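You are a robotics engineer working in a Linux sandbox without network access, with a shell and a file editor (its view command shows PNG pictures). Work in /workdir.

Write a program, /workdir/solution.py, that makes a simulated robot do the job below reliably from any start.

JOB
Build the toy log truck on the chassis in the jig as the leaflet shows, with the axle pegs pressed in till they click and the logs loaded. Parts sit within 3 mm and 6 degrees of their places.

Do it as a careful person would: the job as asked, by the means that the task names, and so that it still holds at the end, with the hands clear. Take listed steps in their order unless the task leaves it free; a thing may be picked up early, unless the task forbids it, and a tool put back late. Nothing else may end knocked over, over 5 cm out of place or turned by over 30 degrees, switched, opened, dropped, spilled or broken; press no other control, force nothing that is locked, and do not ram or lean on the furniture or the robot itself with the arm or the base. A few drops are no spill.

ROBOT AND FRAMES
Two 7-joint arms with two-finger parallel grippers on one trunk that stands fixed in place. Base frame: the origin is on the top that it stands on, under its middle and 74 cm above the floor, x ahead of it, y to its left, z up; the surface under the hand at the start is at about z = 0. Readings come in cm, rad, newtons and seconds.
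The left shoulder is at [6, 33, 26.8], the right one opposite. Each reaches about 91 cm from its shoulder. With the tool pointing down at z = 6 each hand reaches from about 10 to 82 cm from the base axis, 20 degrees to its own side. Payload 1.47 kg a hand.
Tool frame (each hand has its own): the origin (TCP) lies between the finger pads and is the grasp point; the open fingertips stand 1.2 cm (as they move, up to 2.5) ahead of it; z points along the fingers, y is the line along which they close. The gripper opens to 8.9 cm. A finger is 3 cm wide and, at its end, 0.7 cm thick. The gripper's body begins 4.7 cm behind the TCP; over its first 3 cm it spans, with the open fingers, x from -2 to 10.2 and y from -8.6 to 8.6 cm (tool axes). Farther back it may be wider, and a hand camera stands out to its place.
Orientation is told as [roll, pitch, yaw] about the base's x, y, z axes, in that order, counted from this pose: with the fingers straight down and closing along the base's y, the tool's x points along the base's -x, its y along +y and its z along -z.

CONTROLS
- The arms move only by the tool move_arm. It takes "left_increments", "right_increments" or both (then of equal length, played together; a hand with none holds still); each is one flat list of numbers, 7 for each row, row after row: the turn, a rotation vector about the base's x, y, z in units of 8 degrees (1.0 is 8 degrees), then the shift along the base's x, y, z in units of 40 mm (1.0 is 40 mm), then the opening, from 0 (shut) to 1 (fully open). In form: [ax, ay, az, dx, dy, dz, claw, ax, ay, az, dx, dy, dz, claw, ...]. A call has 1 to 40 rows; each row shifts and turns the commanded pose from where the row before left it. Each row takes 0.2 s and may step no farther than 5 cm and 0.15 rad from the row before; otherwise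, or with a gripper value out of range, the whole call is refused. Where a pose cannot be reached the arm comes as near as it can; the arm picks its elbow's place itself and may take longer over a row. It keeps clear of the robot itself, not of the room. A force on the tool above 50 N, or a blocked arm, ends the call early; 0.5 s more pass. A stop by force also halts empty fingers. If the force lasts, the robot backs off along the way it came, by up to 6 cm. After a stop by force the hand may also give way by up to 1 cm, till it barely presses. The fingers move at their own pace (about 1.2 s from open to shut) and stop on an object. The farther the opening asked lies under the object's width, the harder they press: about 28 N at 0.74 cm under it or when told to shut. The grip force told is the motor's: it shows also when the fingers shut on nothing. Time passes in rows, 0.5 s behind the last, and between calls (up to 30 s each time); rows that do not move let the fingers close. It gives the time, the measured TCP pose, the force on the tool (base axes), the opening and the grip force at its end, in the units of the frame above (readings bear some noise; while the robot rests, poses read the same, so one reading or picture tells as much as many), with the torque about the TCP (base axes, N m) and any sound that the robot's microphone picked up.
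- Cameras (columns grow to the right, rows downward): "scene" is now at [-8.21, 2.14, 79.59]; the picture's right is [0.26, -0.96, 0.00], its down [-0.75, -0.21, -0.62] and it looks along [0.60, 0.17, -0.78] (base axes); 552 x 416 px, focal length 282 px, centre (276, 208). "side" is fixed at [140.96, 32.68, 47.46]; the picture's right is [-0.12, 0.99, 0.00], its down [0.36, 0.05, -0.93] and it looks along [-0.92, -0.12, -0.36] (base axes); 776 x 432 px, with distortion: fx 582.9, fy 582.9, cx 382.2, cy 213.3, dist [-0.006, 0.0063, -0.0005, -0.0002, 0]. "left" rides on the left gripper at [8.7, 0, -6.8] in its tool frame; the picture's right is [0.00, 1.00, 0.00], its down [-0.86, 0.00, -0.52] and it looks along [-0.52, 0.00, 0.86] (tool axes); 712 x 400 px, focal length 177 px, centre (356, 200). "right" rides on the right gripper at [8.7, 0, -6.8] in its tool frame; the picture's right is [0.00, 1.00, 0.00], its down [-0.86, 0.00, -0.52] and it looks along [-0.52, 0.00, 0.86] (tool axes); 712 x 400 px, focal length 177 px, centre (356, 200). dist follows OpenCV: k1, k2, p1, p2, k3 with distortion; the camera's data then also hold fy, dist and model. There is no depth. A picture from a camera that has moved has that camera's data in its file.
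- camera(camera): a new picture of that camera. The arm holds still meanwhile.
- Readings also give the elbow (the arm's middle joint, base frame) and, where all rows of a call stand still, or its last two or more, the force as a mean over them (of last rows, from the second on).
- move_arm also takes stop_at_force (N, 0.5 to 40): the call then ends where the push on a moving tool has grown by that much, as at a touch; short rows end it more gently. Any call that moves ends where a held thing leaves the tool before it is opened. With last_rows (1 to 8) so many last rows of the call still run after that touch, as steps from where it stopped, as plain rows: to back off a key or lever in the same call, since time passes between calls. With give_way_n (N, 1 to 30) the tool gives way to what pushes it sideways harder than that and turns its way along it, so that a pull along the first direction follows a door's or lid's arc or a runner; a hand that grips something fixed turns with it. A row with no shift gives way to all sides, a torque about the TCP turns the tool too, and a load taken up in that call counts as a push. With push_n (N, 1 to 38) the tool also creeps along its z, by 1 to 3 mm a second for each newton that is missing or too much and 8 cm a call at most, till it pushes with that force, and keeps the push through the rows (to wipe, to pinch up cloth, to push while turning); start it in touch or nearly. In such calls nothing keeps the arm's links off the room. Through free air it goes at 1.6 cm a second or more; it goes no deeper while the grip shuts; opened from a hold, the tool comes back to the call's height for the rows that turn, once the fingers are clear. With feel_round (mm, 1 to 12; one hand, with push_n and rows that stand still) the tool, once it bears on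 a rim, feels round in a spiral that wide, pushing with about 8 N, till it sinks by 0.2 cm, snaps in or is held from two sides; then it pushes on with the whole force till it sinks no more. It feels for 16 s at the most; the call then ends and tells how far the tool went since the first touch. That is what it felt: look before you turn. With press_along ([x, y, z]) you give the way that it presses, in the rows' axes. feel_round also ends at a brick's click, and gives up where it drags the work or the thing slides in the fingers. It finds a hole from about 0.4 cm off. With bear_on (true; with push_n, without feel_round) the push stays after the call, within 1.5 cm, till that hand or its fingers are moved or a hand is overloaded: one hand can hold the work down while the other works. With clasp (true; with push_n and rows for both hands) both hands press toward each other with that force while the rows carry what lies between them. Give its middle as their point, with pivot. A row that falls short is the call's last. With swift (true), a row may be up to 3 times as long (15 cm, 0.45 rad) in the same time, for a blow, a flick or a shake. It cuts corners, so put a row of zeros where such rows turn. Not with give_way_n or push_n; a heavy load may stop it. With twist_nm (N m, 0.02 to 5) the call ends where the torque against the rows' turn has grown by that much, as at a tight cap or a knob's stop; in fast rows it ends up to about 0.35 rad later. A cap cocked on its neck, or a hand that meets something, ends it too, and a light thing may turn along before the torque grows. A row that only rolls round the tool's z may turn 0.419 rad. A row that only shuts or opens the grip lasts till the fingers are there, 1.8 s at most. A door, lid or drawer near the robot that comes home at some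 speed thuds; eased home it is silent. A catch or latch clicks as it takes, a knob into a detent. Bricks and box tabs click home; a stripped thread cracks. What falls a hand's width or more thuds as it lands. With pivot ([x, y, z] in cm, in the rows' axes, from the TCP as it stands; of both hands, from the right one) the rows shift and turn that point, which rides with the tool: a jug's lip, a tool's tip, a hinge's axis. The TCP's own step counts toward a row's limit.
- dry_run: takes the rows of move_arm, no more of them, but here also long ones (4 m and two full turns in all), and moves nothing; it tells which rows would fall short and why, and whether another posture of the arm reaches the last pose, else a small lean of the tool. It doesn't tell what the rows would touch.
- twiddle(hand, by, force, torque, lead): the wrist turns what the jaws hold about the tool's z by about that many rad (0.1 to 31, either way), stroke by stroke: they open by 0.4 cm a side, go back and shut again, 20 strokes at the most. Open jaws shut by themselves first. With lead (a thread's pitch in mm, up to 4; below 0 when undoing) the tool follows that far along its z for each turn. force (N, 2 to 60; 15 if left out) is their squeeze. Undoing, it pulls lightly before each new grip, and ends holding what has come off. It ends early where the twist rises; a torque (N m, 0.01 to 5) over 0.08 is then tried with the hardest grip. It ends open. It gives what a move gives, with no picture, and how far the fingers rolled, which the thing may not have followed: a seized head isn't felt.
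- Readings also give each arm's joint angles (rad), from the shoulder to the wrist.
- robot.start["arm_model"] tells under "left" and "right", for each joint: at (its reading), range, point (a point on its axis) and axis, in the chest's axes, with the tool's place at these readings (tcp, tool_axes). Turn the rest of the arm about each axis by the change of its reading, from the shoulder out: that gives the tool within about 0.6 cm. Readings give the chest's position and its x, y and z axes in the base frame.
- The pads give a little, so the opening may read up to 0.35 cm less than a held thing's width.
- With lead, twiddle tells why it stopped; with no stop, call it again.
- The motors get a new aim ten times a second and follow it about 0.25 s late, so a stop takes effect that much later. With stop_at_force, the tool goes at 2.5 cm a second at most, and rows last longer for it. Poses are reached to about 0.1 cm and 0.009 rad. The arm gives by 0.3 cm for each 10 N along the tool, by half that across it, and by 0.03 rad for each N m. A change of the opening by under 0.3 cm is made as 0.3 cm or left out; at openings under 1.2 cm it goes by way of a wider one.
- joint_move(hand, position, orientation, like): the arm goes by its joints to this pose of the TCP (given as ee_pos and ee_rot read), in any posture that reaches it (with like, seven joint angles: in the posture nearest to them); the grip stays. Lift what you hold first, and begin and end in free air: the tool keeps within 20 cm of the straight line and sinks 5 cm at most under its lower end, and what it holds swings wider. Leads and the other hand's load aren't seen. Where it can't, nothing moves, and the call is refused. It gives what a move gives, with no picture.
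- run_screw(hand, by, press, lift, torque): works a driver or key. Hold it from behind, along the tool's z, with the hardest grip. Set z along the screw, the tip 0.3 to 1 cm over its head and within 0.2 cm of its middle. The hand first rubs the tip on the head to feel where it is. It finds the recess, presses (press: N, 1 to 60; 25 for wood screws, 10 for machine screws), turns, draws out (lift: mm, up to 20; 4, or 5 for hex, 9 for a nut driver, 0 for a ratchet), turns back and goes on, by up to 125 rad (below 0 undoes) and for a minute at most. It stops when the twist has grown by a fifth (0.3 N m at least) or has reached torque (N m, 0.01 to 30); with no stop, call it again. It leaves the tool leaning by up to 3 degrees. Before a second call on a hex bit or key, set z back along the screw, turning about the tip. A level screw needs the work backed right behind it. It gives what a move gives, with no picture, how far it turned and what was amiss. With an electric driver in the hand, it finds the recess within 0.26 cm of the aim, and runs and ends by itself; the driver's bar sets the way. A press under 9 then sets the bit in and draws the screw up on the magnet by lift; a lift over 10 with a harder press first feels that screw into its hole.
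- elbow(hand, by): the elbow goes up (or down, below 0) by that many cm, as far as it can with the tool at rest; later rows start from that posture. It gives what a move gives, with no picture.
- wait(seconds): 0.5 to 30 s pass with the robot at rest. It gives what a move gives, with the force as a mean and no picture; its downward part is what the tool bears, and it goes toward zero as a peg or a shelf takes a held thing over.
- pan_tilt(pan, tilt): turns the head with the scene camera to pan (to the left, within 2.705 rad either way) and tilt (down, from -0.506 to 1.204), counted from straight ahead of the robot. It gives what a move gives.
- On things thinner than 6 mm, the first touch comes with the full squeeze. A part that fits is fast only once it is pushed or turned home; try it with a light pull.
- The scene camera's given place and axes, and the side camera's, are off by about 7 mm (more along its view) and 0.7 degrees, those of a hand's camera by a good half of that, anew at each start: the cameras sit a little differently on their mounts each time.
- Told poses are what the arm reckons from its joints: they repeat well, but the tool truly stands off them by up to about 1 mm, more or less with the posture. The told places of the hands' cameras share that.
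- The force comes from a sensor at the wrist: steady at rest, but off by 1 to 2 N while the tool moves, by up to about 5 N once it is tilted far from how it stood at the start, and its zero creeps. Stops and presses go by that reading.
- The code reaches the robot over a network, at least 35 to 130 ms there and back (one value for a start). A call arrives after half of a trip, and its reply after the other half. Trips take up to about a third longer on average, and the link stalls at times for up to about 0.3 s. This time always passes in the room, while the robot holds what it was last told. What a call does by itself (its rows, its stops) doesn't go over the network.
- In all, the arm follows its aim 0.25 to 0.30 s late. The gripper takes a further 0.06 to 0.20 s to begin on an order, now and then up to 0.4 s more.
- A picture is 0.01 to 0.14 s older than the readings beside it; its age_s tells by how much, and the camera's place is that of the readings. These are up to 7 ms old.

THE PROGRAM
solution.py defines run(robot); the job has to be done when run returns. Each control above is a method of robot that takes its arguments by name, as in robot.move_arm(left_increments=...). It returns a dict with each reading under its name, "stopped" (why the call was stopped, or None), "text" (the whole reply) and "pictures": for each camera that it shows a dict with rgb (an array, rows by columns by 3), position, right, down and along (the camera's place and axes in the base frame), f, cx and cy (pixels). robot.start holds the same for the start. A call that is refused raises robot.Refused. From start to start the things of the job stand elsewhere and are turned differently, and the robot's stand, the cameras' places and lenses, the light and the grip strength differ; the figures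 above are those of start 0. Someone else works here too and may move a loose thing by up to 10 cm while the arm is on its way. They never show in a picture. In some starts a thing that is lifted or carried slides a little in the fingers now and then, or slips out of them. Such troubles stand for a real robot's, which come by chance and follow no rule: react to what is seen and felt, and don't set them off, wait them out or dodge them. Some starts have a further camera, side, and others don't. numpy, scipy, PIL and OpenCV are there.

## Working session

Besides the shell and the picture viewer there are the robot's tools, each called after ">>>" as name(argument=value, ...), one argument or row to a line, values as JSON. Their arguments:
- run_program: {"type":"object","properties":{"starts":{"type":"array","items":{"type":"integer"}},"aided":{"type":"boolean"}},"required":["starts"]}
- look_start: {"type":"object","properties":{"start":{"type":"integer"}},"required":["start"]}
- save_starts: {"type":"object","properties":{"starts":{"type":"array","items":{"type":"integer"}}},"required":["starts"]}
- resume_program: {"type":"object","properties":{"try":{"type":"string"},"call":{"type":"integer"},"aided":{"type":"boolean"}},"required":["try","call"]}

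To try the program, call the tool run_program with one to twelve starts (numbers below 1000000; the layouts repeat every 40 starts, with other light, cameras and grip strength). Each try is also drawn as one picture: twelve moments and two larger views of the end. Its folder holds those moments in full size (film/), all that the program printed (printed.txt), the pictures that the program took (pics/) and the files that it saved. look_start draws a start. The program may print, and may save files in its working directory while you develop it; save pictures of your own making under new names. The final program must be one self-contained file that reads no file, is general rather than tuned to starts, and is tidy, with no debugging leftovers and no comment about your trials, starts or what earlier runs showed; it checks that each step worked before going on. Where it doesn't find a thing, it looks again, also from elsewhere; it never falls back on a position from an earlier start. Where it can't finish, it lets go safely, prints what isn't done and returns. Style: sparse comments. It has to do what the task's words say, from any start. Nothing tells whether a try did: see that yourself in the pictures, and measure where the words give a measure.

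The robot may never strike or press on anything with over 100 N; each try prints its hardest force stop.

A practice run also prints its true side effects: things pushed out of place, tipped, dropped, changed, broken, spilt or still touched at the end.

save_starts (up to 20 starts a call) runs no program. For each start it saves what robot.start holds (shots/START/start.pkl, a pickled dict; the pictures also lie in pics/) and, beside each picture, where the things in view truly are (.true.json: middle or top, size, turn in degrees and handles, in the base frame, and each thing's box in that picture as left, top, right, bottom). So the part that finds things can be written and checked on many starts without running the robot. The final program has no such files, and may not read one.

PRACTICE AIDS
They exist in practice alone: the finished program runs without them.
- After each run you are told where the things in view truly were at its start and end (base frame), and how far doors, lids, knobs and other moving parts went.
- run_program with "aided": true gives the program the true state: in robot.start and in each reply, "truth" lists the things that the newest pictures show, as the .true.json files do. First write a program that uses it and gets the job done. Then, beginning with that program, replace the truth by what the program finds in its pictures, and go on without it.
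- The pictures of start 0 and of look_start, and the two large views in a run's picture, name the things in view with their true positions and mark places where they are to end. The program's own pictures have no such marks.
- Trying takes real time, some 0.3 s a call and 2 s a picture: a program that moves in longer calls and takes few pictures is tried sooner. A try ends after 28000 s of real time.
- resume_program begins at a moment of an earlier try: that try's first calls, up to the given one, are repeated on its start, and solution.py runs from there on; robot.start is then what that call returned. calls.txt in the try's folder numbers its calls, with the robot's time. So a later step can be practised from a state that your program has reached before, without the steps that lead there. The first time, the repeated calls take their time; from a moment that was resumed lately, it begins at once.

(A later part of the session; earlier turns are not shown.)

>>> run_program(
  starts=[3,6,12,17],
  aided=true,
)

```text
start 3: the program ran to its end; ended at 181 s after 113 calls; force stops 0; side effects: none; picture: runs/007_start3/film.png
truly, at the start (base frame, cm): log truck cab middle [84.2, 15.4, 4.3], turned -51.0 degrees; walnut truck wheel middle [66.8, 15.9, 3.9], turned 45.0 degrees; walnut truck wheel middle [41.3, 41.3, 3.9], turned 45.0 degrees; walnut truck wheel middle [61.1, 10.2, 3.9], turned 45.0 degrees; walnut truck wheel middle [35.7, 35.7, 3.9], turned 45.0 degrees; red stake middle [72.1, 10.6, 4.3], turned 135.0 degrees; red stake middle [68.2, 6.7, 4.3], turned 135.0 degrees; red stake middle [76.0, 6.7, 4.3], turned 135.0 degrees; red stake middle [72.1, 2.8, 4.3], turned 135.0 degrees; oak toy log middle [31.2, 41.7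, 2.5], turned 135.0 degrees; oak toy log middle [27.3, 45.6, 2.5], turned 135.0 degrees; oak toy log middle [39.3, 54.0, 2.5], turned 135.0 degrees; headed axle peg middle [74.9, 24.1, 3.2], turned -136.0 degrees; headed axle peg middle [49.6, 49.4, 3.2], turned -135.0 degrees; headed axle peg middle [71.3, 20.6, 3.2], turned -136.0 degrees; headed axle peg middle [46.1, 45.9, 3.2], turned -135.0 degrees
truly, at the end (base frame, cm): log truck cab middle [58.4, 33.0, 8.1], turned 135.0 degrees; walnut truck wheel middle [66.8, 15.9, 3.9], turned 45.0 degrees; walnut truck wheel middle [41.3, 41.3, 3.9], turned 45.0 degrees; walnut truck wheel middle [61.1, 10.2, 3.9], turned 45.0 degrees; walnut truck wheel middle [35.7, 35.7, 3.9], turned 45.0 degrees; red stake middle [51.2, 30.2, 6.8], turned 150.0 degrees; red stake middle [45.5, 24.5, 6.8], turned 150.0 degrees; red stake middle [55.5, 25.8, 6.8], turned 150.0 degrees; red stake middle [49.8, 20.1, 6.8], turned 150.0 degrees; oak toy log middle [51.4, 24.2, 6.3], turned 135.0 degrees; oak toy log middle [49.5, 26.1, 6.3], turned 135.0 degrees; oak toy log middle [50.4, 25.2, 8.0], turned 135.0 degrees; headed axle peg middle [74.8, 24.1, 3.2], turned -134.0 degrees; headed axle peg middle [49.6, 49.4, 3.2], turned -135.0 degrees; headed axle peg middle [71.3, 20.6, 3.2], turned -134.0 degrees; headed axle peg middle [46.1, 45.9, 3.2], turned -135.0 degrees

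start 6: the program ran to its end; ended at 96 s after 77 calls; force stops 0; side effects: none; picture: runs/007_start6/film.png
truly, at the start (base frame, cm): log truck cab middle [76.2, 7.2, 4.3], turned 54.0 degrees; walnut truck wheel middle [66.8, 8.8, 3.9], turned 45.0 degrees; walnut truck wheel middle [41.3, 34.2, 3.9], turned 45.0 degrees; walnut truck wheel middle [61.1, 3.1, 3.9], turned 45.0 degrees; walnut truck wheel middle [35.7, 28.6, 3.9], turned 45.0 degrees; red stake middle [72.1, 3.5, 4.3], turned 135.0 degrees; red stake middle [68.2, -0.4, 4.3], turned 135.0 degrees; red stake middle [76.0, -0.4, 4.3], turned 135.0 degrees; red stake middle [72.1, -4.3, 4.3], turned 135.0 degrees; oak toy log middle [31.2, 34.6, 2.5], turned 135.0 degrees; oak toy log middle [27.3, 38.5, 2.5], turned 135.0 degrees; oak toy log middle [39.3, 47.0, 2.5], turned 135.0 degrees; headed axle peg middle [74.9, 17.0, 3.2], turned -136.0 degrees; headed axle peg middle [49.6, 42.3, 3.2], turned -135.0 degrees; headed axle peg middle [71.3, 13.5, 3.2], turned -136.0 degrees; headed axle peg middle [46.1, 38.8, 3.2], turned -135.0 degrees
truly, at the end (base frame, cm): log truck cab middle [76.3, 7.1, 4.3], turned 54.0 degrees; walnut truck wheel middle [62.1, 22.8, 3.9], turned -135.0 degrees; walnut truck wheel middle [55.7, 29.3, 3.9], turned -141.0 degrees; walnut truck wheel middle [61.2, 3.0, 3.9], turned 45.0 degrees; walnut truck wheel middle [35.8, 28.5, 3.9], turned 45.0 degrees; red stake middle [72.2, 3.4, 4.3], turned 135.0 degrees; red stake middle [68.3, -0.5, 4.3], turned 135.0 degrees; red stake middle [76.1, -0.5, 4.3], turned 135.0 degrees; red stake middle [72.2, -4.4, 4.3], turned 135.0 degrees; oak toy log middle [31.3, 34.5, 2.5], turned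 135.0 degrees; oak toy log middle [27.4, 38.4, 2.5], turned 135.0 degrees; oak toy log middle [39.4, 46.9, 2.5], turned 135.0 degrees; headed axle peg middle [74.9, 16.9, 3.2], turned -133.0 degrees; headed axle peg middle [49.7, 42.3, 3.2], turned -134.0 degrees; headed axle peg middle [71.4, 13.4, 3.2], turned -133.0 degrees; headed axle peg middle [56.0, 29.0, 3.9], turned -134.0 degrees
ase_poses(kind, goal))
  File "solution.py", line 850, in take
    grip, width, start, end = self.plan(part, options)
    ^^^^^^^^^^^^^^^^^^^^^^^
TypeError: cannot unpack non-iterable NoneType object

start 12: the program ran to its end; ended at 173 s after 114 calls; force stops 0; side effects: none; picture: runs/007_start12/film.png
truly, at the start (base frame, cm): log truck cab middle [66.0, -0.5, 4.3], turned -162.0 degrees; walnut truck wheel middle [66.8, 15.9, 3.9], turned 45.0 degrees; walnut truck wheel middle [41.3, 41.3, 3.9], turned 45.0 degrees; walnut truck wheel middle [61.1, 10.2, 3.9], turned 45.0 degrees; walnut truck wheel middle [35.7, 35.7, 3.9], turned 45.0 degrees; red stake middle [72.1, 10.6, 4.3], turned 135.0 degrees; red stake middle [68.2, 6.7, 4.3], turned 135.0 degrees; red stake middle [76.0, 6.7, 4.3], turned 135.0 degrees; red stake middle [72.1, 2.8, 4.3], turned 135.0 degrees; oak toy log middle [31.2, 41.7, 2.5], turned 135.0 degrees; oak toy log middle [27.3, 45.6, 2.5], turned 135.0 degrees; oak toy log middle [39.3, 54.0, 2.5], turned 135.0 degrees; headed axle peg middle [74.9, 24.1, 3.2], turned -136.0 degrees; headed axle peg middle [49.6, 49.4, 3.2], turned -135.0 degrees; headed axle peg middle [71.3, 20.6, 3.2], turned -136.0 degrees; headed axle peg middle [46.1, 45.9, 3.2], turned -135.0 degrees
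truly, at the end (base frame, cm): log truck cab middle [58.4, 33.0, 8.1], turned 135.0 degrees; walnut truck wheel middle [66.8, 15.9, 3.9], turned 45.0 degrees; walnut truck wheel middle [41.3, 41.3, 3.9], turned 45.0 degrees; walnut truck wheel middle [61.1, 10.2, 3.9], turned 45.0 degrees; walnut truck wheel middle [35.7, 35.7, 3.9], turned 45.0 degrees; red stake middle [51.3, 30.1, 6.8], turned 150.0 degrees; red stake middle [45.6, 24.4, 6.8], turned 150.0 degrees; red stake middle [55.6, 25.8, 6.8], turned 150.0 degrees; red stake middle [49.9, 20.2, 6.8], turned 150.0 degrees; oak toy log middle [51.5, 24.1, 6.3], turned 135.0 degrees; oak toy log middle [49.7, 25.9, 6.3], turned 135.0 degrees; oak toy log middle [50.5, 25.0, 8.1], turned 135.0 degrees; headed axle peg middle [74.8, 24.1, 3.2], turned -134.0 degrees; headed axle peg middle [49.6, 49.4, 3.2], turned -135.0 degrees; headed axle peg middle [71.3, 20.6, 3.2], turned -134.0 degrees; headed axle peg middle [46.1, 45.9, 3.2], turned -135.0 degrees

start 17: the program ran to its end; ended at 156 s after 136 calls; force stops 1, the hardest at 50 N; side effects: truck chassis is still touched; truck wheel is still touched; picture: runs/007_start17/film.png
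truly, at the start (base frame, cm): log truck cab middle [76.4, 8.9, 4.3], turned -44.0 degrees; walnut truck wheel middle [66.8, 8.8, 3.9], turned 45.0 degrees; walnut truck wheel middle [41.3, 34.2, 3.9], turned 45.0 degrees; walnut truck wheel middle [61.1, 3.1, 3.9], turned 45.0 degrees; walnut truck wheel middle [35.7, 28.6, 3.9], turned 45.0 degrees; red stake middle [72.1, 3.5, 4.3], turned 135.0 degrees; red stake middle [68.2, -0.4, 4.3], turned 135.0 degrees; red stake middle [76.0, -0.4, 4.3], turned 135.0 degrees; red stake middle [72.1, -4.3, 4.3], turned 135.0 degrees; oak toy log middle [31.2, 34.6, 2.5], turned 135.0 degrees; oak toy log middle [27.3, 38.5, 2.5], turned 135.0 degrees; oak toy log middle [39.3, 47.0, 2.5], turned 135.0 degrees; headed axle peg middle [74.9, 17.0, 3.2], turned -136.0 degrees; headed axle peg middle [49.6, 42.3, 3.2], turned -135.0 degrees; headed axle peg middle [71.3, 13.5, 3.2], turned -136.0 degrees; headed axle peg middle [46.1, 38.8, 3.2], turned -135.0 degrees
truly, at the end (base frame, cm): log truck cab middle [74.9, 10.6, 4.3], turned -44.0 degrees; walnut truck wheel middle [60.1, 25.0, 3.9], turned -134.0 degrees; walnut truck wheel middle [53.4, 31.2, 3.9], turned -133.0 degrees; walnut truck wheel middle [57.7, 7.1, 2.4], turned -41.0 degrees; walnut truck wheel middle [43.5, 23.2, 5.6], turned 65.0 degrees; red stake middle [70.7, 5.7, 4.3], turned 136.0 degrees; red stake middle [67.0, 1.7, 4.3], turned 137.0 degrees; red stake middle [74.7, 1.9, 4.3], turned 136.0 degrees; red stake middle [71.0, -2.1, 4.3], turned 137.0 degrees; oak toy log middle [29.0, 35.8, 2.5], turned 137.0 degrees; oak toy log middle [25.0, 39.6, 2.5], turned 137.0 degrees; oak toy log middle [36.7, 48.5, 2.5], turned 137.0 degrees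; headed axle peg middle [73.5, 19.0, 3.2], turned -134.0 degrees; headed axle peg middle [47.5, 43.7, 3.2], turned -133.0 degrees; headed axle peg middle [61.7, 23.4, 3.5], turned -98.0 degrees; headed axle peg middle [53.7, 30.9, 3.9], turned -133.0 degrees
_path>.Setback: the move was cut short: stopped in row 7 (left hand): the force on the tool passed its limit at 50 N (the readings are from after the stop); the commanded pose is now the measured one
```

```bash
cd /workdir; grep -v "held2" runs/007_start6/notes.txt | cut -c1-170 | head -120
```

```text
[12 25s] jig [54.05 21.53  0.12] [ 0.07  0.   44.87] mount [ 0.05 -0.33  0.54 -0.29  0.29  0.29] [np.float64(0.92), np.float64(0.88), np.float64(0.94), np.float64(0.81), 
[12 25s] cab [  5.59 -25.78   1.3 ] [  5.49 -25.76   1.48] 0.8953544728706592
[14 28s] pick wheel d [-0.05  0.05 -0.02] [-0.1 -0.  -0. ] 0.99 F [ 0.  -0.3  0. ] w 6.6 true-seen [ 0.11 -0.06 -0.09] jig [ 0.01 -0.02 -0.01] 0.87
[19 36s] held wheel d [-0.04  0.07  0.02] [-0.1  0.   0.1] 0.72 F [ 0.  -0.8 -0.6] w 4.96 true-seen [ 0.06 -0.01 -0.09] jig [0.   0.   0.04] 0.85
[21 38s] insert wheel d [-0.06  0.   -0.01] [-0.2 -0.  -0. ] -0.00 F [ 0.2 -0.6  2.1] w 4.96 
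[24 41s] done wheel d [-0.07 -0.04 -0.01] [-0.  -0.   0.4] 0.77 F [-0.8 -0.  -0.6] w 5.76 true-seen [ 0.07  0.02 -0.11] jig [ 0.02 -0.02  0.03] 0.84
[26 44s] pick wheel d [-0.07 -0.    0.  ] [-0.1 -0.   0.1] 0.98 F [-0.1 -0.4  0.1] w 6.56 true-seen [-0.02 -0.01 -0.15] jig [-0.02 -0.   -0.  ] 0.87
[31 50s] held wheel d [-0.05  0.    0.02] [ 0.1  0.  -0.3] 0.87 F [ 0.  -0.7 -0.6] w 4.96 true-seen [ 0.02 -0.03 -0.15] jig [-0.04  0.02  0.01] 0.78
[35 54s] insert wheel d [ 0.05 -0.07  0.  ] [-0.2 -0.1  0. ] -0.00 F [-0.6 -0.6  1.9] w 4.96 
[38 57s] done wheel d [-0.08 -0.03 -0.05] [ 0.2 -0.   0.2] 1.00 F [-0.4 -0.6 -0.9] w 5.8 true-seen [ 0.06 -0.01 -0.08] jig [-0.01 -0.01  0.03] 0.77
[40 59s] pick peg d [ 0.02  0.06 -0.03] [ 1.9  0.  -0.4] 0.96 F [ 0.2 -0.2 -0.1] w 3.08 true-seen [ 0.04 -0.05 -0.09] jig [-0.05 -0.   -0.04] 0.66
[45 66s] held peg d [-0.03 -0.11  0.15] [-1.6  0.   1.1] 0.75 F [-0.4 -0.   0. ] w 1.48 true-seen [-0.01  0.11 -0.23] jig [-0.06  0.02 -0.  ] 0.95
[48 70s] insert peg d [ 0.03  0.92 -0.01] [ 0.3 -0.2  0.1] 0.91 F [ 0.4 -2.5 -1.2] w 1.44 
[52 74s] out peg d [0.01 1.64 0.19] [ 0.7 -0.   0.1] 0.54 F [-0.4 -0.4 -0. ] w 0.0 true-seen [ 0.04  0.35 -0.31] jig [-0.05  0.    0.  ] 0.84
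[53 75s] push peg d [-0.06  1.78 -0.08] [0.  0.6 0.1] 0.00 F [-0.1  2.9  0.2] w 0.0 
[54 76s] push peg d [ 0.07  1.62 -0.01] [0.  0.5 0. ] 0.00 F [-0.2  2.8  0.2] w 0.0 
[55 77s] push peg d [0.06 1.45 0.02] [0.  0.5 0.1] 0.00 F [-0.1  3.3  0.3] w 0.0 
[56 78s] push peg d [ 0.01  1.45 -0.03] [0.2 0.5 0.3] 0.00 F [-0.2  5.   0.6] w 0.0 
[57 79s] push peg d [ 0.01  1.38 -0.01] [0.2 0.6 0.3] 0.00 F [-0.4  6.2  0.8] w 0.0 
[58 80s] push peg d [ 0.06  1.31 -0.04] [0.  0.4 0.1] 0.00 F [-0.2  8.4  1.1] w 0.0 
[59 80s] push peg d [ 0.06  1.28 -0.06] [0.1 0.4 0.3] 0.00 F [-0.2 10.   1.7] w 0.0 
[60 81s] push peg d [-0.02  1.24 -0.03] [0.2 0.4 0.3] 0.00 F [-0.2 10.7  1. ] w 0.0 
[61 82s] push peg d [ 0.01  1.16 -0.02] [0.3 0.5 0.3] 0.00 F [-0.2 13.2  1.3] w 0.0 
[62 83s] push peg d [-0.01  0.73  0.06] [0.1 0.4 0.1] 0.00 F [0.8 8.3 0.3] w 0.0 
[63 84s] push peg d [-0.01  0.61  0.  ] [0.  0.4 0.1] 0.00 F [0.8 8.1 0.7] w 0.0 
[64 84s] push peg d [0.01 0.46 0.02] [0.  0.4 0.1] 0.00 F [0.6 8.1 0.9] w 0.0 
[65 85s] push peg d [0.01 0.29 0.01] [0.  0.4 0.1] 0.00 F [0.5 8.  1. ] w 0.0 
[66 86s] push peg d [0.01 0.12 0.  ] [0.  0.4 0.1] 0.00 F [0.6 8.3 1. ] w 0.0 
[67 87s] TEXT move_arm heard: snap
[67 87s] push peg d [ 0.01 -0.04  0.03] [0.  0.4 0.1] 0.00 F [0.7 8.2 0.9] w 0.0 
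[68 88s] push peg d [ 0.02 -0.15  0.02] [0.  0.4 0.1] 0.00 F [0.9 9.1 1.8] w 0.0 
[69 88s] push peg d [ 0.04 -0.17  0.  ] [0.1 0.4 0.1] 0.00 F [ 0.1 11.7  4.4] w 0.0 
[70 89s] push peg d [ 0.03 -0.18  0.01] [0.3 0.4 0.3] 0.00 F [ 0.5 14.2  4.1] w 0.0 
[71 90s] push peg d [ 0.04 -0.19  0.  ] [0.3 0.4 0.4] 0.00 F [ 0.1 16.9  6.8] w 0.0 
[72 91s] push peg d [ 0.06 -0.21  0.03] [0.6 0.5 0.4] 0.00 F [-0.9 19.   6.3] w 0.0 
[73 92s] push peg d [ 0.07 -0.22  0.02] [0.6 0.5 0.6] 0.00 F [-1.5 23.4  9.8] w 0.0 
[74 93s] push peg d [ 0.06 -0.36 -0.06] [0.5 0.4 0.7] 0.00 F [ 1.  21.1  7.2] w 0.0 
[77 96s] done peg d [-0.02 -0.1  -0.05] [-0.1 -0.   0. ] 1.00 F [-0.1 -0.1 -0.1] w 3.0 true-seen [ 0.07 -0.17 -0.08] jig [-0.02 -0.16 -0.  ] 0.75
[77 96s] Traceback (most recent call last):
  File "solution.py", line 985, in run
    job.build(STEPS[8:] if w[:,1].mean()>22 else [STEPS[k] for k in (1,3,5,7,0,2,4,6)])
    ~~~~~~~~~^^^^^^^^^^^^^^^^^^^^^^^^^^^^^^^^^^^^^^^^^^^^^^^^^^^^^^^^^^^^^^^^^^^^^^^^^^
  File "solution.py", line 932, in build
    end = self.take(part, self.release_poses(kind, goal))
  File "solution.py", line 850, in take
    grip, width, start, end = self.plan(part, options)
    ^^^^^^^^^^^^^^^^^^^^^^^
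TypeError: cannot unpack non-iterable NoneType object

[77 96s] real 203.56165957450867
```

```bash
cd /workdir; grep -v "held2" runs/007_start17/notes.txt | cut -c1-150 | sed -n 11,95p; for s in 3 12; do grep -v "held2" runs/007_start$s/notes.txt | cut -c1-150; done
```

```text
[38 57s] pick peg d [ 0.03  0.06 -0.01] [ 1.4  0.  -0.5] 0.96 F [ 0.2 -0.4 -0.1] w 3.07 true-seen [-0.02 -0.1  -0.18] jig [ 0.07 -0.02  0.01] 0.93
[42 63s] held peg d [ 0.05 -0.08 -0.02] [-2.4 -0.  -1.2] 0.73 F [ 0.  -0.   0.2] w 1.48 true-seen [ 0.01  0.03 -0.21] jig [ 0.07  0.01 -0.01] 0.95
[44 67s] insert peg d [-0.01  0.79  0.02] [ 0.2 -0.3 -0.1] 0.78 F [-0.  -2.7 -0.7] w 1.48 
[48 70s] out peg d [0.1  1.68 0.19] [0.4 0.  0.3] 0.77 F [-0.1 -0.1 -0. ] w 0.0 true-seen [-0.15  0.11 -0.39] jig [ 0.04  0.06 -0.  ] 0.81
[49 72s] push peg d [ 0.1   1.67 -0.06] [0.3 0.3 0.1] 0.00 F [-0.1  2.6  0.2] w 0.0 
[50 72s] push peg d [0.03 1.57 0.02] [0.3 0.3 0.1] 0.00 F [0.  2.7 0. ] w 0.0 
[51 73s] push peg d [ 0.01  1.37 -0.04] [0.3 0.3 0.1] 0.00 F [0.  2.7 0.2] w 0.0 
[52 74s] push peg d [-0.02  1.35  0.  ] [0.4 0.4 0.2] 0.00 F [ 0.2  3.2 -0.1] w 0.0 
[53 75s] push peg d [ 0.01  1.28 -0.02] [0.5 0.4 0.2] 0.00 F [0.3 4.8 0.1] w 0.0 
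[54 76s] push peg d [-0.01  1.23 -0.05] [0.6 0.4 0.3] 0.00 F [0.4 6.4 0.3] w 0.0 
[55 76s] push peg d [ 0.02  1.16 -0.08] [0.7 0.4 0.3] 0.00 F [0.4 8.7 0.9] w 0.0 
[56 77s] push peg d [ 0.02  1.11 -0.05] [0.8 0.5 0.4] 0.00 F [ 0.2 10.1  0.7] w 0.0 
[57 78s] push peg d [ 0.04  1.07 -0.08] [0.9 0.6 0.5] 0.00 F [ 0.5 11.8  1. ] w 0.0 
[58 79s] push peg d [ 0.08  0.99 -0.03] [1.  0.6 0.5] 0.00 F [ 0.3 13.7  0.5] w 0.0 
[59 79s] push peg d [0.01 0.59 0.06] [0.8 0.5 0.4] 0.00 F [ 0.6  8.  -0.7] w 0.0 
[60 80s] push peg d [-0.02  0.44  0.03] [0.6 0.3 0.3] 0.00 F [ 1.1  8.3 -0.1] w 0.0 
[61 81s] push peg d [0.01 0.27 0.06] [0.7 0.3 0.3] 0.00 F [ 0.9  7.9 -0.9] w 0.0 
[62 82s] push peg d [-0.03  0.14  0.  ] [0.6 0.3 0.3] 0.00 F [1.4 8.3 0. ] w 0.0 
[63 82s] push peg d [ 0.   -0.01 -0.  ] [0.6 0.3 0.3] 0.00 F [ 1.1  8.1 -0.4] w 0.0 
[64 83s] TEXT move_arm heard: snap
[64 83s] push peg d [ 0.03 -0.19 -0.01] [0.6 0.3 0.2] 0.00 F [0.6 8.1 0.5] w 0.0 
[65 84s] push peg d [ 0.02 -0.31  0.01] [0.6 0.3 0.3] 0.00 F [1.1 8.1 0. ] w 0.0 
[66 85s] push peg d [ 0.02 -0.31 -0.01] [0.7 0.3 0.3] 0.00 F [ 0.8 10.2  1.7] w 0.0 
[67 86s] push peg d [ 0.04 -0.34 -0.  ] [0.9 0.3 0.4] 0.00 F [ 0.1 14.2  2.2] w 0.0 
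[68 86s] push peg d [ 0.05 -0.34 -0.  ] [1.  0.3 0.5] 0.00 F [ 0.3 16.   2.7] w 0.0 
[69 87s] push peg d [ 0.04 -0.35  0.01] [1.2 0.3 0.6] 0.00 F [ 1.  19.   3.8] w 0.0 
[70 88s] push peg d [ 0.07 -0.42 -0.01] [1.2 0.5 0.6] 0.00 F [-0.3 21.4  6.8] w 0.0 
[73 91s] done peg d [ 0.   -0.12 -0.06] [-0.1 -0.  -0. ] 1.00 F [-0.1 -0.1  0.3] w 2.99 true-seen [-0.05 -0.2  -0.16] jig [ 0.04 -0.04  0.02] 0.91
[75 94s] pick peg d [-0.05 -0.01 -0.01] [ 0.5  0.  -0.6] 0.92 F [ 0.  -0.   0.4] w 2.99 true-seen [-0.15 -0.12 -0.23] jig [-0.   -0.05 -0.05] 0.87
[80 100s] held peg d [ 0.04 -0.07  0.01] [ 1.7 -0.   0.2] 0.69 F [ 0.1 -0.1  0.2] w 1.45 true-seen [-0.08 -0.11 -0.23] jig [-0.01 -0.06 -0.01] 0.90
[82 104s] insert peg d [ 0.03 -1.07  0.01] [-0.1  0.2  0.1] 1.06 F [ 0.5 -0.9 -0.2] w 1.45 
[86 108s] out peg d [ 0.  -1.4  0. ] [0. 0. 0.] 0.00 F [-0.1 -0.1  0.1] w 0.0 true-seen [-0.06 -1.42 -0.82] jig [-0.01 -0.03 -0.06] 0.89
[87 109s] push peg d [-0.04 -2.77  0.14] [ 0.   0.1 -0.4] 0.00 F [-0.4 -1.6  0.5] w 0.0 
[88 110s] push peg d [-0.   -2.74 -0.01] [-0.2  0.1 -0.4] 0.00 F [-0.4 -3.3  0.9] w 0.0 
[89 110s] push peg d [-0.01 -2.66  0.1 ] [-0.4  0.2 -0.5] 0.00 F [ 0.4 -6.1  0.3] w 0.0 
[90 111s] push peg d [-0.06 -2.64  0.05] [-0.5  0.2 -0.6] 0.00 F [ 0.2 -7.6  0.2] w 0.0 
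[91 112s] push peg d [-0.08 -2.65  0.03] [-0.7  0.2 -0.6] 0.00 F [ 0.1 -9.1  0.1] w 0.0 
[92 113s] push peg d [-0.12 -2.62  0.08] [-0.9  0.2 -0.7] 0.00 F [ -0.  -12.    0.3] w 0.0 
[93 114s] push peg d [-0.09 -2.58  0.12] [-1.1  0.2 -0.7] 0.00 F [ -0.9 -13.7   0.1] w 0.0 
[94 114s] push peg d [-0.05 -2.55  0.11] [-1.3  0.  -0.6] 0.00 F [ -0.2 -15.8   0.1] w 0.0 
[95 115s] push peg d [-0.02 -2.49  0.1 ] [-1.4  0.  -0.7] 0.00 F [ -0.3 -17.    0.6] w 0.0 
[96 116s] push peg d [ 0.01 -2.34  0.11] [-1.4  0.  -0.6] 0.00 F [ -0.3 -16.8   0.9] w 0.0 
[97 117s] push peg d [ 0.03 -2.22  0.07] [-1.5  0.  -0.6] 0.00 F [ -0.5 -17.5   1.9] w 0.0 
[98 118s] push peg d [ 0.   -2.05  0.08] [-1.5 -0.1 -0.6] 0.00 F [  0.1 -17.5   2.1] w 0.0 
[99 118s] push peg d [-0.01 -1.97  0.07] [-1.6 -0.1 -0.7] 0.00 F [  0.4 -18.2   2.6] w 0.0 
[100 119s] push peg d [-0.03 -1.85  0.04] [-1.6 -0.2 -0.7] 0.00 F [  0.1 -18.2   3. ] w 0.0 
[101 120s] push peg d [-0.01 -1.71  0.05] [-1.5 -0.1 -0.7] 0.00 F [ -0.4 -17.9   3.1] w 0.0 
[102 121s] push peg d [ 0.02 -1.61  0.01] [-1.7 -0.2 -0.7] 0.00 F [ -0.1 -18.7   3.3] w 0.0 
[103 121s] push peg d [ 0.02 -1.45  0.03] [-1.6 -0.1 -0.7] 0.00 F [ -0.  -18.1   3.2] w 0.0 
[104 122s] push peg d [ 0.02 -1.35 -0.  ] [-1.7 -0.1 -0.7] 0.00 F [  0.  -19.    3.6] w 0.0 
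[105 123s] push peg d [ 0.05 -1.15 -0.01] [-1.5 -0.1 -0.7] 0.00 F [ -0.  -18.1   3.4] w 0.0 
[106 124s] push peg d [ 0.   -0.98  0.02] [-1.6 -0.1 -0.7] 0.00 F [  0.1 -19.    3.1] w 0.0 
[107 124s] push peg d [ 0.01 -0.82  0.02] [-1.5 -0.1 -0.6] 0.00 F [ -0.4 -18.3   3. ] w 0.0 
[108 125s] push peg d [-0.   -0.78  0.02] [-1.7 -0.2 -0.7] 0.00 F [  0.1 -19.1   3.5] w 0.0 
[109 126s] push peg d [-0.04 -0.52 -0.  ] [-1.5 -0.1 -0.7] 0.00 F [  0.5 -17.6   3.1] w 0.0 
[110 127s] push peg d [-0.05 -0.31 -0.04] [-1.4 -0.1 -0.7] 0.00 F [ -0.1 -17.3   3.5] w 0.0 
[111 128s] push peg d [ 0.   -0.31 -0.03] [-1.6 -0.1 -0.7] 0.00 F [ -0.1 -18.6   3.1] w 0.0 
[112 128s] push peg d [ 0.07 -0.07 -0.02] [-1.6 -0.1 -0.6] 0.00 F [ -0. -18.   3.] w 0.0 
[113 129s] push peg d [ 0.01  0.08 -0.03] [-1.5 -0.2 -0.6] 0.00 F [  0.5 -17.7   3.2] w 0.0 
[114 130s] push peg d [ 0.05  0.27 -0.04] [-1.3 -0.1 -0.6] 0.00 F [  0.  -17.2   3.2] w 0.0 
[115 131s] push peg d [-0.04  0.46 -0.02] [-1.5 -0.2 -0.6] 0.00 F [  0.5 -17.3   2.8] w 0.0 
[118 133s] done peg d [ 0.12 -0.06 -0.05] [0.5 0.  0.6] 0.41 F [-0.1  0.1  0.3] w 2.99 true-seen [-0.09  0.28 -0.58] jig [ 0.02 -0.02 -0.02] 0.24
[120 136s] pick wheel d [0.11 0.01 0.03] [-0.5  0.   0.7] 0.10 F [-0.1  0.1  0.2] w 6.61 true-seen [ 0.13  2.37 -0.26] jig [-0.   -0.    0.01] 0.13
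[125 142s] held wheel d [-0.06 -0.02  0.08] [2.  0.  0.3] 0.13 F [0.5 0.4 0.3] w 4.09  jig [ 0.03 -0.   -0.  ] 0.33
[127 144s] insert wheel d [ 0.03  0.   -0.19] [-0.   0.1  0.5] -0.19 F [0.1 0.1 0. ] w 4.09 
[130 147s] done wheel d [-0.05  0.05  0.02] [-1.  -0.  -0.9] 0.15 F [0.1 0.1 0.1] w 5.8  jig [ 0. -0.  0.] 0.25
[132 149s] pick wheel d [-0.    0.04  0.03] [-0.3 -0.   0. ] 0.09 F [-0.1 -0.2  0.2] w 6.61 true-seen [-0.48  2.33 -0.24] jig [-0.05 -0.   -0.05] 0.13
[136 156s] STOP stopped in row 7 (left hand): the force on the tool passed its limit at 50 N (the readings are from after the stop); the commanded pos
[136 156s] Traceback (most recent call last):
  File "solution.py", line 985, in run
    job.build(STEPS[8:] if w[:,1].mean()>22 else [STEPS[k] for k in (1,3,5,7,0,2,4,6)])
    ~~~~~~~~~^^^^^^^^^^^^^^^^^^^^^^^^^^^^^^^^^^^^^^^^^^^^^^^^^^^^^^^^^^^^^^^^^^^^^^^^^^
  File "solution.py", line 933, in build
    self.put(part, goal, end)
    ~~~~~~~~^^^^^^^^^^^^^^^^^
  File "solution.py", line 880, in put
    self.travel(shifted(end, (lead + 1.3) * back) @ inv(self.held), rise=Z * (LEAD[kind] % 3.4 + 1.0))
    ~~~~~~~~~~~^^^^^^^^^^^^^^^^^^^^^^^^^^^^^^^^^^^^^^^^^^^^^^^^^^^^^^^^^^^^^^^^^^^^^^^^^^^^^^^^^^^^^^^
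  File "solution.py", line 808, in travel
    raise Setback(f'the move was cut short: {arm.stopped}')
<run_path>.Setback: the move was cut short: stopped in row 7 (left hand): the force on the tool passed its limit at 50 N (the readings are from after 

[136 156s] real 363.75498056411743
[12 29s] jig [54.02 28.57  0.16] [-0.02  0.06 44.98] mount [ 0.35  0.15 -0.67  0.33  0.02  0.37] [np.float64(0.93), np.float64(0.91), np.float64(0.96)
[12 29s] cab [ 12.04 -30.65   1.25] [ 11.92 -30.63   1.4 ] 0.8755371507374794
[14 32s] pick cab d [0.04 0.01 0.03] [ 0.2 -0.1 -0.1] 0.98 F [ 0.4 -0.1  0.9] w 5.81 true-seen [ 0.1  -0.04 -0.17] jig [-0.01 -0.02  0.02] 0.86
[20 47s] held cab d [ 0.02 -0.06 -0.02] [-0.   0.1 -0.1] 0.85 F [-0.6 -0.3 -0.9] w 4.19 true-seen [ 0.05  0.02 -0.19] jig [-0.01 -0.03 -0.03] 0.97
[24 53s] insert cab d [-0.02 -0.06  0.06] [ 0.3 -0.   0.1] 0.05 F [-0.4 -0.1  2.7] w 4.19 
[25 54s] press cab d [-0.   -0.04  0.03] [0.2 0.1 0.2] 0.00 F [-1.4 -2.   6. ] w 4.19 
[28 56s] done cab d [-0.05 -0.    0.12] [-0.5 -0.1 -0. ] 0.99 F [-0.6  0.  -0.5] w 5.05 true-seen [ 0.08  0.01 -0.28] jig [-0.01 -0.03 -0.04] 0.97
[30 63s] pick stake d [-0.02  0.04  0.01] [0.6 0.4 0. ] 0.78 F [-0.2  0.6  0.5] w 2.77 true-seen [ 0.09 -0.02 -0.16] jig [-0.01 -0.01  0.  ] 0.82
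[35 71s] held stake d [-0.01 -0.01 -0.05] [-0.5 -0.5 -0. ] 0.64 F [-0.3 -0.1  0.1] w 1.19 true-seen [ 0.1  -0.05 -0.08] jig [ 0.04  0.01 -0.01] 0.98
[38 75s] insert stake d [ 0.03  0.02 -0.02] [0.2 0.  0.1] -0.02 F [-0.1 -0.3  1.7] w 1.19 
[39 76s] press stake d [ 0.04  0.01 -0.03] [-0.1 -0.2 -0.1] 0.00 F [-0.8 -0.8  5.5] w 1.19 
[42 79s] done stake d [-0.01  0.1   0.02] [0.1 0.3 0. ] 0.85 F [ 0.4  0.4 -0.1] w 1.95 true-seen [ 0.08 -0.03 -0.18] jig [ 0.02  0.02 -0.02] 0.99
[44 82s] pick stake d [-0.02  0.07  0.01] [ 0.4  0.3 -0. ] 0.79 F [-0.5 -0.1 -0. ] w 2.77 true-seen [ 0.07 -0.05 -0.17] jig [-0.01 -0.03 -0.  ] 0.86
[49 90s] held stake d [ 0.02 -0.05 -0.  ] [-2.1 -0.4 -0. ] 0.68 F [0.1 0.4 0.1] w 1.16 true-seen [ 0.09 -0.08 -0.13] jig [ 0.02  0.01 -0.02] 0.89
[52 95s] insert stake d [ 0.03  0.06 -0.04] [-0.1  0.   0.1] -0.04 F [-0.4 -0.1  0.5] w 1.16 
[53 96s] press stake d [ 0.04 -0.02 -0.04] [-0.  -0.2 -0.2] 0.00 F [-0.9  2.6  9.1] w 1.16 
[56 99s] done stake d [-0.02  0.02  0.01] [0.9 0.4 0. ] 0.71 F [-0.1  0.1 -0. ] w 1.95 true-seen [ 0.1  -0.   -0.18] jig [ 0.02  0.02 -0.04] 0.89
[58 102s] pick stake d [-0.01  0.04  0.02] [0.7 0.3 0. ] 0.75 F [0.1 0.1 0.3] w 2.77 true-seen [ 0.09 -0.03 -0.17] jig [-0.03 -0.   -0.02] 0.91
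[62 110s] held stake d [-0.02 -0.02 -0.03] [ 0.4 -0.8  0. ] 0.61 F [0.4 0.1 0.1] w 1.19 true-seen [ 0.17  0.02 -0.14] jig [ 0.02  0.03 -0.03] 0.95
[64 113s] insert stake d [-0.02 -0.05 -0.02] [0.2 0.1 0. ] -0.02 F [-0.8 -0.2  2.7] w 1.19 
[65 114s] press stake d [ 0.01 -0.08 -0.02] [ 0.2 -0.1  0. ] 0.00 F [-2.2  2.2  8.4] w 1.19 
[68 116s] done stake d [-0.   -0.   -0.02] [-0.1  0.2 -0. ] 0.86 F [0.  0.1 0. ] w 2.01 true-seen [ 0.08 -0.01 -0.14] jig [ 0.02  0.02 -0.02] 0.97
[70 119s] pick stake d [-0.01  0.04 -0.01] [ 0.3  0.1 -0. ] 0.82 F [-0.2  0.2  0. ] w 2.81 true-seen [ 0.07 -0.05 -0.16] jig [-0.    0.02 -0.  ] 0.67
[74 127s] held stake d [-0.   -0.01 -0.1 ] [-0.7 -0.5 -0. ] 0.57 F [0.3 0.1 0. ] w 1.16 true-seen [ 0.2  -0.03 -0.1 ] jig [ 0.04  0.06 -0.03] 0.95
[76 130s] insert stake d [-0.03 -0.01 -0.01] [-0.1 -0.  -0.3] -0.02 F [-0.7  1.   3.7] w 1.16 
[77 131s] press stake d [-0.   -0.08 -0.03] [-0.  -0.1 -0.3] 0.00 F [-2.   3.4  9. ] w 1.16 
[80 134s] done stake d [-0.03 -0.01 -0.01] [-0.6  0.3 -0. ] 0.74 F [0.3 0.1 0.3] w 1.95 true-seen [ 0.12  0.05 -0.16] jig [0.03 0.04 0.  ] 0.94
[82 138s] pick log d [-0.05  0.05  0.02] [0.  0.  0.1] 0.99 F [0.3 0.1 0.3] w 3.76 true-seen [ 0.14 -0.03 -0.19] jig [0.04 0.   0.  ] 0.95
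[86 146s] held log d [ 0.03 -0.01  0.04] [-0.  -0.4 -0.1] 0.82 F [ 0.   0.  -0.1] w 2.21 true-seen [ 0.09  0.07 -0.24] jig [ 0.01  0.03 -0.01] 0.95
[88 148s] insert log d [ 0.03 -0.04  0.01] [-0.2 -0.1 -0.2] 0.01 F [ 0.  -0.4 -0.3] w 2.21 
[91 150s] done log d [-0.14  0.04  0.07] [ 0.  -1.1 -0.1] 0.59 F [ 0.1  0.1 -0.4] w 3.0 true-seen [ 0.19 -0.02 -0.23] jig [ 0.01  0.03 -0.04] 0.98
[93 154s] pick log d [-0.06  0.04 -0.01] [-0.   0.2  0.1] 0.97 F [ 0.1  0.  -0.4] w 3.8 true-seen [ 0.15 -0.02 -0.16] jig [ 0.06 -0.01 -0.01] 0.93
[97 161s] held log d [-0.01 -0.01  0.02] [-0.  -0.1 -0.1] 0.66 F [-0.6  0.1 -0.1] w 2.21 true-seen [ 0.15  0.02 -0.21] jig [ 0.03  0.04 -0.02] 0.94
[99 163s] insert log d [-0.03  0.02  0.03] [ 0.3  0.2 -0.2] 0.03 F [-0.  -0.3 -0.2] w 2.21 
[102 165s] done log d [-0.11  0.13  0.  ] [ 0.   0.  -0.1] 0.58 F [-0.  -0.3  0.2] w 3.0 true-seen [ 0.16  0.04 -0.17] jig [ 0.01  0.01 -0.01] 0.91
[104 169s] pick log d [ 0.15  0.04 -0.  ] [-0.   0.1 -0. ] 0.97 F [-0.5 -0.1 -0. ] w 3.8 true-seen [-0.1  -0.05 -0.15] jig [-0.07 -0.01  0.01] 0.65
[108 176s] held log d [ 0.19 -0.02 -0.03] [-0.   0.  -0.1] 0.72 F [-0.8  0.1  0.1] w 2.21 true-seen [ 0.08  0.01 -0.23] jig [ 0.01  0.02 -0.03] 0.95
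[110 179s] insert log d [-0.03  0.1   0.05] [ 0.1  0.1 -0.4] 0.05 F [-0.2 -0.1 -0.5] w 2.21 
[113 181s] done log d [-0.08  0.03  0.05] [ 0.  -1.5 -0.9] 0.76 F [-0.2 -0.1 -0. ] w 3.0 true-seen [ 0.14  0.14 -0.31] jig [ 0.01  0.02 -0.04] 0.95
[113 181s] real 319.1597809791565
[12 26s] jig [54.13 28.68  0.15] [ 0.02 -0.04 44.85] mount [ 0.27  0.03 -0.88  0.06  0.13  0.09] [np.float64(0.89), np.float64(0.88), np.float64(0.96)
[12 26s] cab [-12.17 -29.06   1.26] [-12.16 -28.97   1.45] 0.8441129827600073
[14 31s] pick cab d [ 0.01 -0.01  0.04] [ 0.7  0.  -0.1] 0.91 F [ 0.1 -0.1  0.2] w 5.81 true-seen [-0.02 -0.06 -0.23] jig [ 0.03 -0.02 -0.05] 0.95
[18 40s] held cab d [ 0.   -0.05 -0.01] [-0.3  0.3 -0.1] 0.68 F [ 0.1  0.1 -1. ] w 4.2 true-seen [-0.07  0.04 -0.2 ] jig [0.02 0.03 0.01] 0.93
[20 43s] insert cab d [ 0.1  -0.01  1.22] [ 0.1 -0.1  0.1] 1.21 F [-0.4  0.4  0.4] w 4.2 
[22 44s] held cab d [ 0.01 -0.01  0.02] [ 0.1 -0.1 -0. ] 0.69 F [-0.2 -0.2 -1.2] w 4.2 true-seen [-0.11  0.03 -0.23] jig [-0.02  0.02  0.  ] 0.90
[24 47s] insert cab d [-0.04  0.01  0.07] [-0.3  0.2  0.1] 0.08 F [-0.8 -1.2  0.8] w 4.2 
[25 48s] press cab d [-0.03  0.01  0.05] [0.  0.3 0. ] 0.00 F [-4.3 -1.4 10.1] w 4.2 
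[28 51s] done cab d [-0.04  0.04  0.1 ] [0.2 0.1 0.1] 0.81 F [-0.1  0.4  0. ] w 5.04 true-seen [-0.09  0.02 -0.26] jig [-0.    0.05 -0.02] 0.89
[30 54s] pick stake d [-0.01  0.07 -0.01] [1.1 0.5 0. ] 0.76 F [-0.1 -0.5  0. ] w 2.73 true-seen [-0.01 -0.03 -0.14] jig [ 0.04 -0.01 -0.01] 0.86
[34 62s] held stake d [-0.   -0.01 -0.03] [-2.1 -2.2  0. ] 0.41 F [ 0.2 -0.1  0.1] w 1.19 true-seen [-0.02 -0.03 -0.14] jig [-0.01  0.01 -0.03] 0.98
[37 65s] insert stake d [ 0.01 -0.06  0.05] [ 0.2  0.2 -0.2] 0.05 F [-0.6  0.4  3. ] w 1.19 
[38 66s] press stake d [ 0.02 -0.07  0.04] [-0.   0.  -0.2] 0.00 F [-2.3  1.8  9.9] w 1.19 
[41 69s] done stake d [0.   0.05 0.01] [ 1.1  0.4 -0. ] 0.71 F [ 0.1 -0.4  0.1] w 1.96 true-seen [-0.02 -0.02 -0.15] jig [-0.01 -0.01 -0.02] 0.98
[43 72s] pick stake d [-0.    0.07  0.  ] [ 0.5 -0.1  0. ] 0.78 F [-0.2  0.2  0. ] w 2.76 true-seen [-0.02 -0.06 -0.14] jig [ 0.06  0.   -0.01] 0.82
[47 80s] held stake d [ 0.03 -0.03 -0.05] [-3.3 -1.6 -0. ] 0.52 F [ 0.  -0.1  0. ] w 1.15 true-seen [-0.02 -0.17 -0.06] jig [-0.   -0.   -0.01] 0.85
[49 83s] insert stake d [-0.07  0.04  0.02] [-0.  -0.  -0.4] 0.02 F [-0.1 -0.1  0.9] w 1.15 
[50 84s] press stake d [ 0.02 -0.07  0.02] [0.1 0.4 0.2] 0.00 F [-0.3 -0.3  0.7] w 1.15 
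[53 86s] done stake d [-0.02  0.05 -0.01] [0.6 0.3 0. ] 0.74 F [-0.1  0.1  0.6] w 1.96 true-seen [-0.05 -0.05 -0.13] jig [-0.01  0.01 -0.02] 0.86
[55 89s] pick stake d [-0.02  0.08  0.  ] [0.7 0.5 0. ] 0.82 F [-0.1 -0.2 -0. ] w 2.76 true-seen [ 0.01 -0.06 -0.15] jig [ 0.02 -0.01 -0.02] 0.90
[60 98s] held stake d [ 0.01 -0.    0.15] [0.8 1.1 0. ] 0.49 F [ 0.3 -0.3  0.1] w 1.19 true-seen [-0.05  0.06 -0.24] jig [-0.01 -0.01 -0.02] 0.95
[63 102s] insert stake d [ 0.05  0.01 -0.03] [ 0.3 -0.1 -0.1] -0.03 F [ 0.2 -0.5  0.7] w 1.19 
[64 103s] press stake d [ 0.05 -0.02 -0.04] [-0.2 -0.2 -0.1] 0.00 F [-0.7  2.5  7.4] w 1.19 
[67 105s] done stake d [ 0.04  0.04 -0.01] [ 0.1  0.5 -0. ] 0.77 F [ 0.2 -0.2 -0.1] w 1.96 true-seen [ 0.03 -0.04 -0.14] jig [-0.01 -0.   -0.04] 0.94
[69 108s] pick stake d [-0.    0.08  0.  ] [0.7 0.1 0. ] 0.81 F [ 0.  -0.1 -0.1] w 2.76 true-seen [-0.01 -0.08 -0.14] jig [ 0.04 -0.02 -0.  ] 0.63
[73 115s] held stake d [ 0.    0.02 -0.13] [-1.1 -0.5 -0. ] 0.57 F [0.1 0.1 0.2] w 1.15 true-seen [-0.04 -0.1  -0.01] jig [-0.01  0.01 -0.  ] 0.91
[75 118s] insert stake d [ 0.02 -0.05 -0.01] [-0.3 -0.2  0.1] -0.01 F [-0.4  0.6  3.1] w 1.15 
[76 120s] press stake d [ 0.04 -0.11 -0.01] [-0.3 -0.3  0.1] 0.00 F [-2.1  3.2  9.2] w 1.15 
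[79 123s] done stake d [ 0.01 -0.02 -0.01] [-0.1  0.3 -0. ] 0.77 F [ 0.4 -0.2 -0. ] w 1.96 true-seen [-0.   -0.01 -0.13] jig [-0.02 -0.02 -0.01] 0.91
[81 127s] pick log d [-0.08  0.02  0.07] [ 0.  -0.1  0.1] 0.98 F [-0.1 -0.1  0.3] w 3.74 true-seen [-0.05 -0.02 -0.22] jig [-0.02 -0.02  0.03] 0.90
[85 135s] held log d [-0.06  0.02  0.06] [ 0.  -0.3 -0.1] 0.80 F [-0.1 -0.2 -0.2] w 2.2 true-seen [-0.1  -0.   -0.21] jig [-0.01  0.04 -0.  ] 0.91
[87 137s] insert log d [0.02 0.12 0.  ] [-0.  -0.3 -0. ] 0.00 F [ 0.  -0.1 -0.2] w 2.2 
[90 139s] done log d [-0.05 -0.11  0.05] [-0.  -0.2 -0. ] 0.68 F [ 0.1 -0.3 -0.1] w 3.01 true-seen [-0.04 -0.02 -0.19] jig [-0.01  0.01 -0.01] 0.96
[92 143s] pick log d [-0.14  0.04  0.01] [-0.   0.2  0.1] 0.99 F [ 0.  -0.3  0.2] w 3.81 true-seen [-0.   -0.02 -0.16] jig [-0.02  0.01  0.03] 0.82
[97 152s] held log d [-0.07  0.03  0.03] [-0.  -0.1  0.1] 0.67 F [ 0.2 -0.2 -0.2] w 2.2 true-seen [-0.09 -0.03 -0.26] jig [-0.    0.01 -0.02] 0.88
[99 154s] insert log d [-0.    0.14  0.  ] [ 0.1 -0.2  0.1] 0.00 F [ 0.1 -0.1 -0.2] w 2.2 
[102 156s] done log d [-0.12 -0.06  0.07] [ 0.  -0.9  0.2] 0.63 F [ 0.1 -0.3 -0. ] w 2.97 true-seen [ 0.02 -0.06 -0.22] jig [-0.01 -0.   -0.  ] 0.82
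[104 160s] pick log d [-0.1   0.04  0.03] [-0.  -0.2  0.2] 0.97 F [-0.1 -0.3  0.1] w 3.74 true-seen [-0.08 -0.03 -0.19] jig [0.03 0.02 0.02] 0.60
[109 168s] held log d [-0.03 -0.05  0.14] [ 0.  -0.9 -0.8] 0.66 F [ 0.  -0.3 -0.1] w 2.2 true-seen [-0.14  0.02 -0.29] jig [-0.   -0.01 -0.01] 0.92
[111 170s] insert log d [-0.04  0.1   0.13] [-0.  -0.5  0.1] 0.13 F [-0.3 -0.9  2.7] w 2.2 
[114 172s] done log d [-0.17 -0.03  0.02] [ 0.  -0.6  1. ] 0.78 F [ 0.  -0.3 -0. ] w 3.01 true-seen [ 0.01 -0.02 -0.16] jig [ 0.01 -0.02  0.01] 0.97
[114 172s] real 308.9310812950134
```

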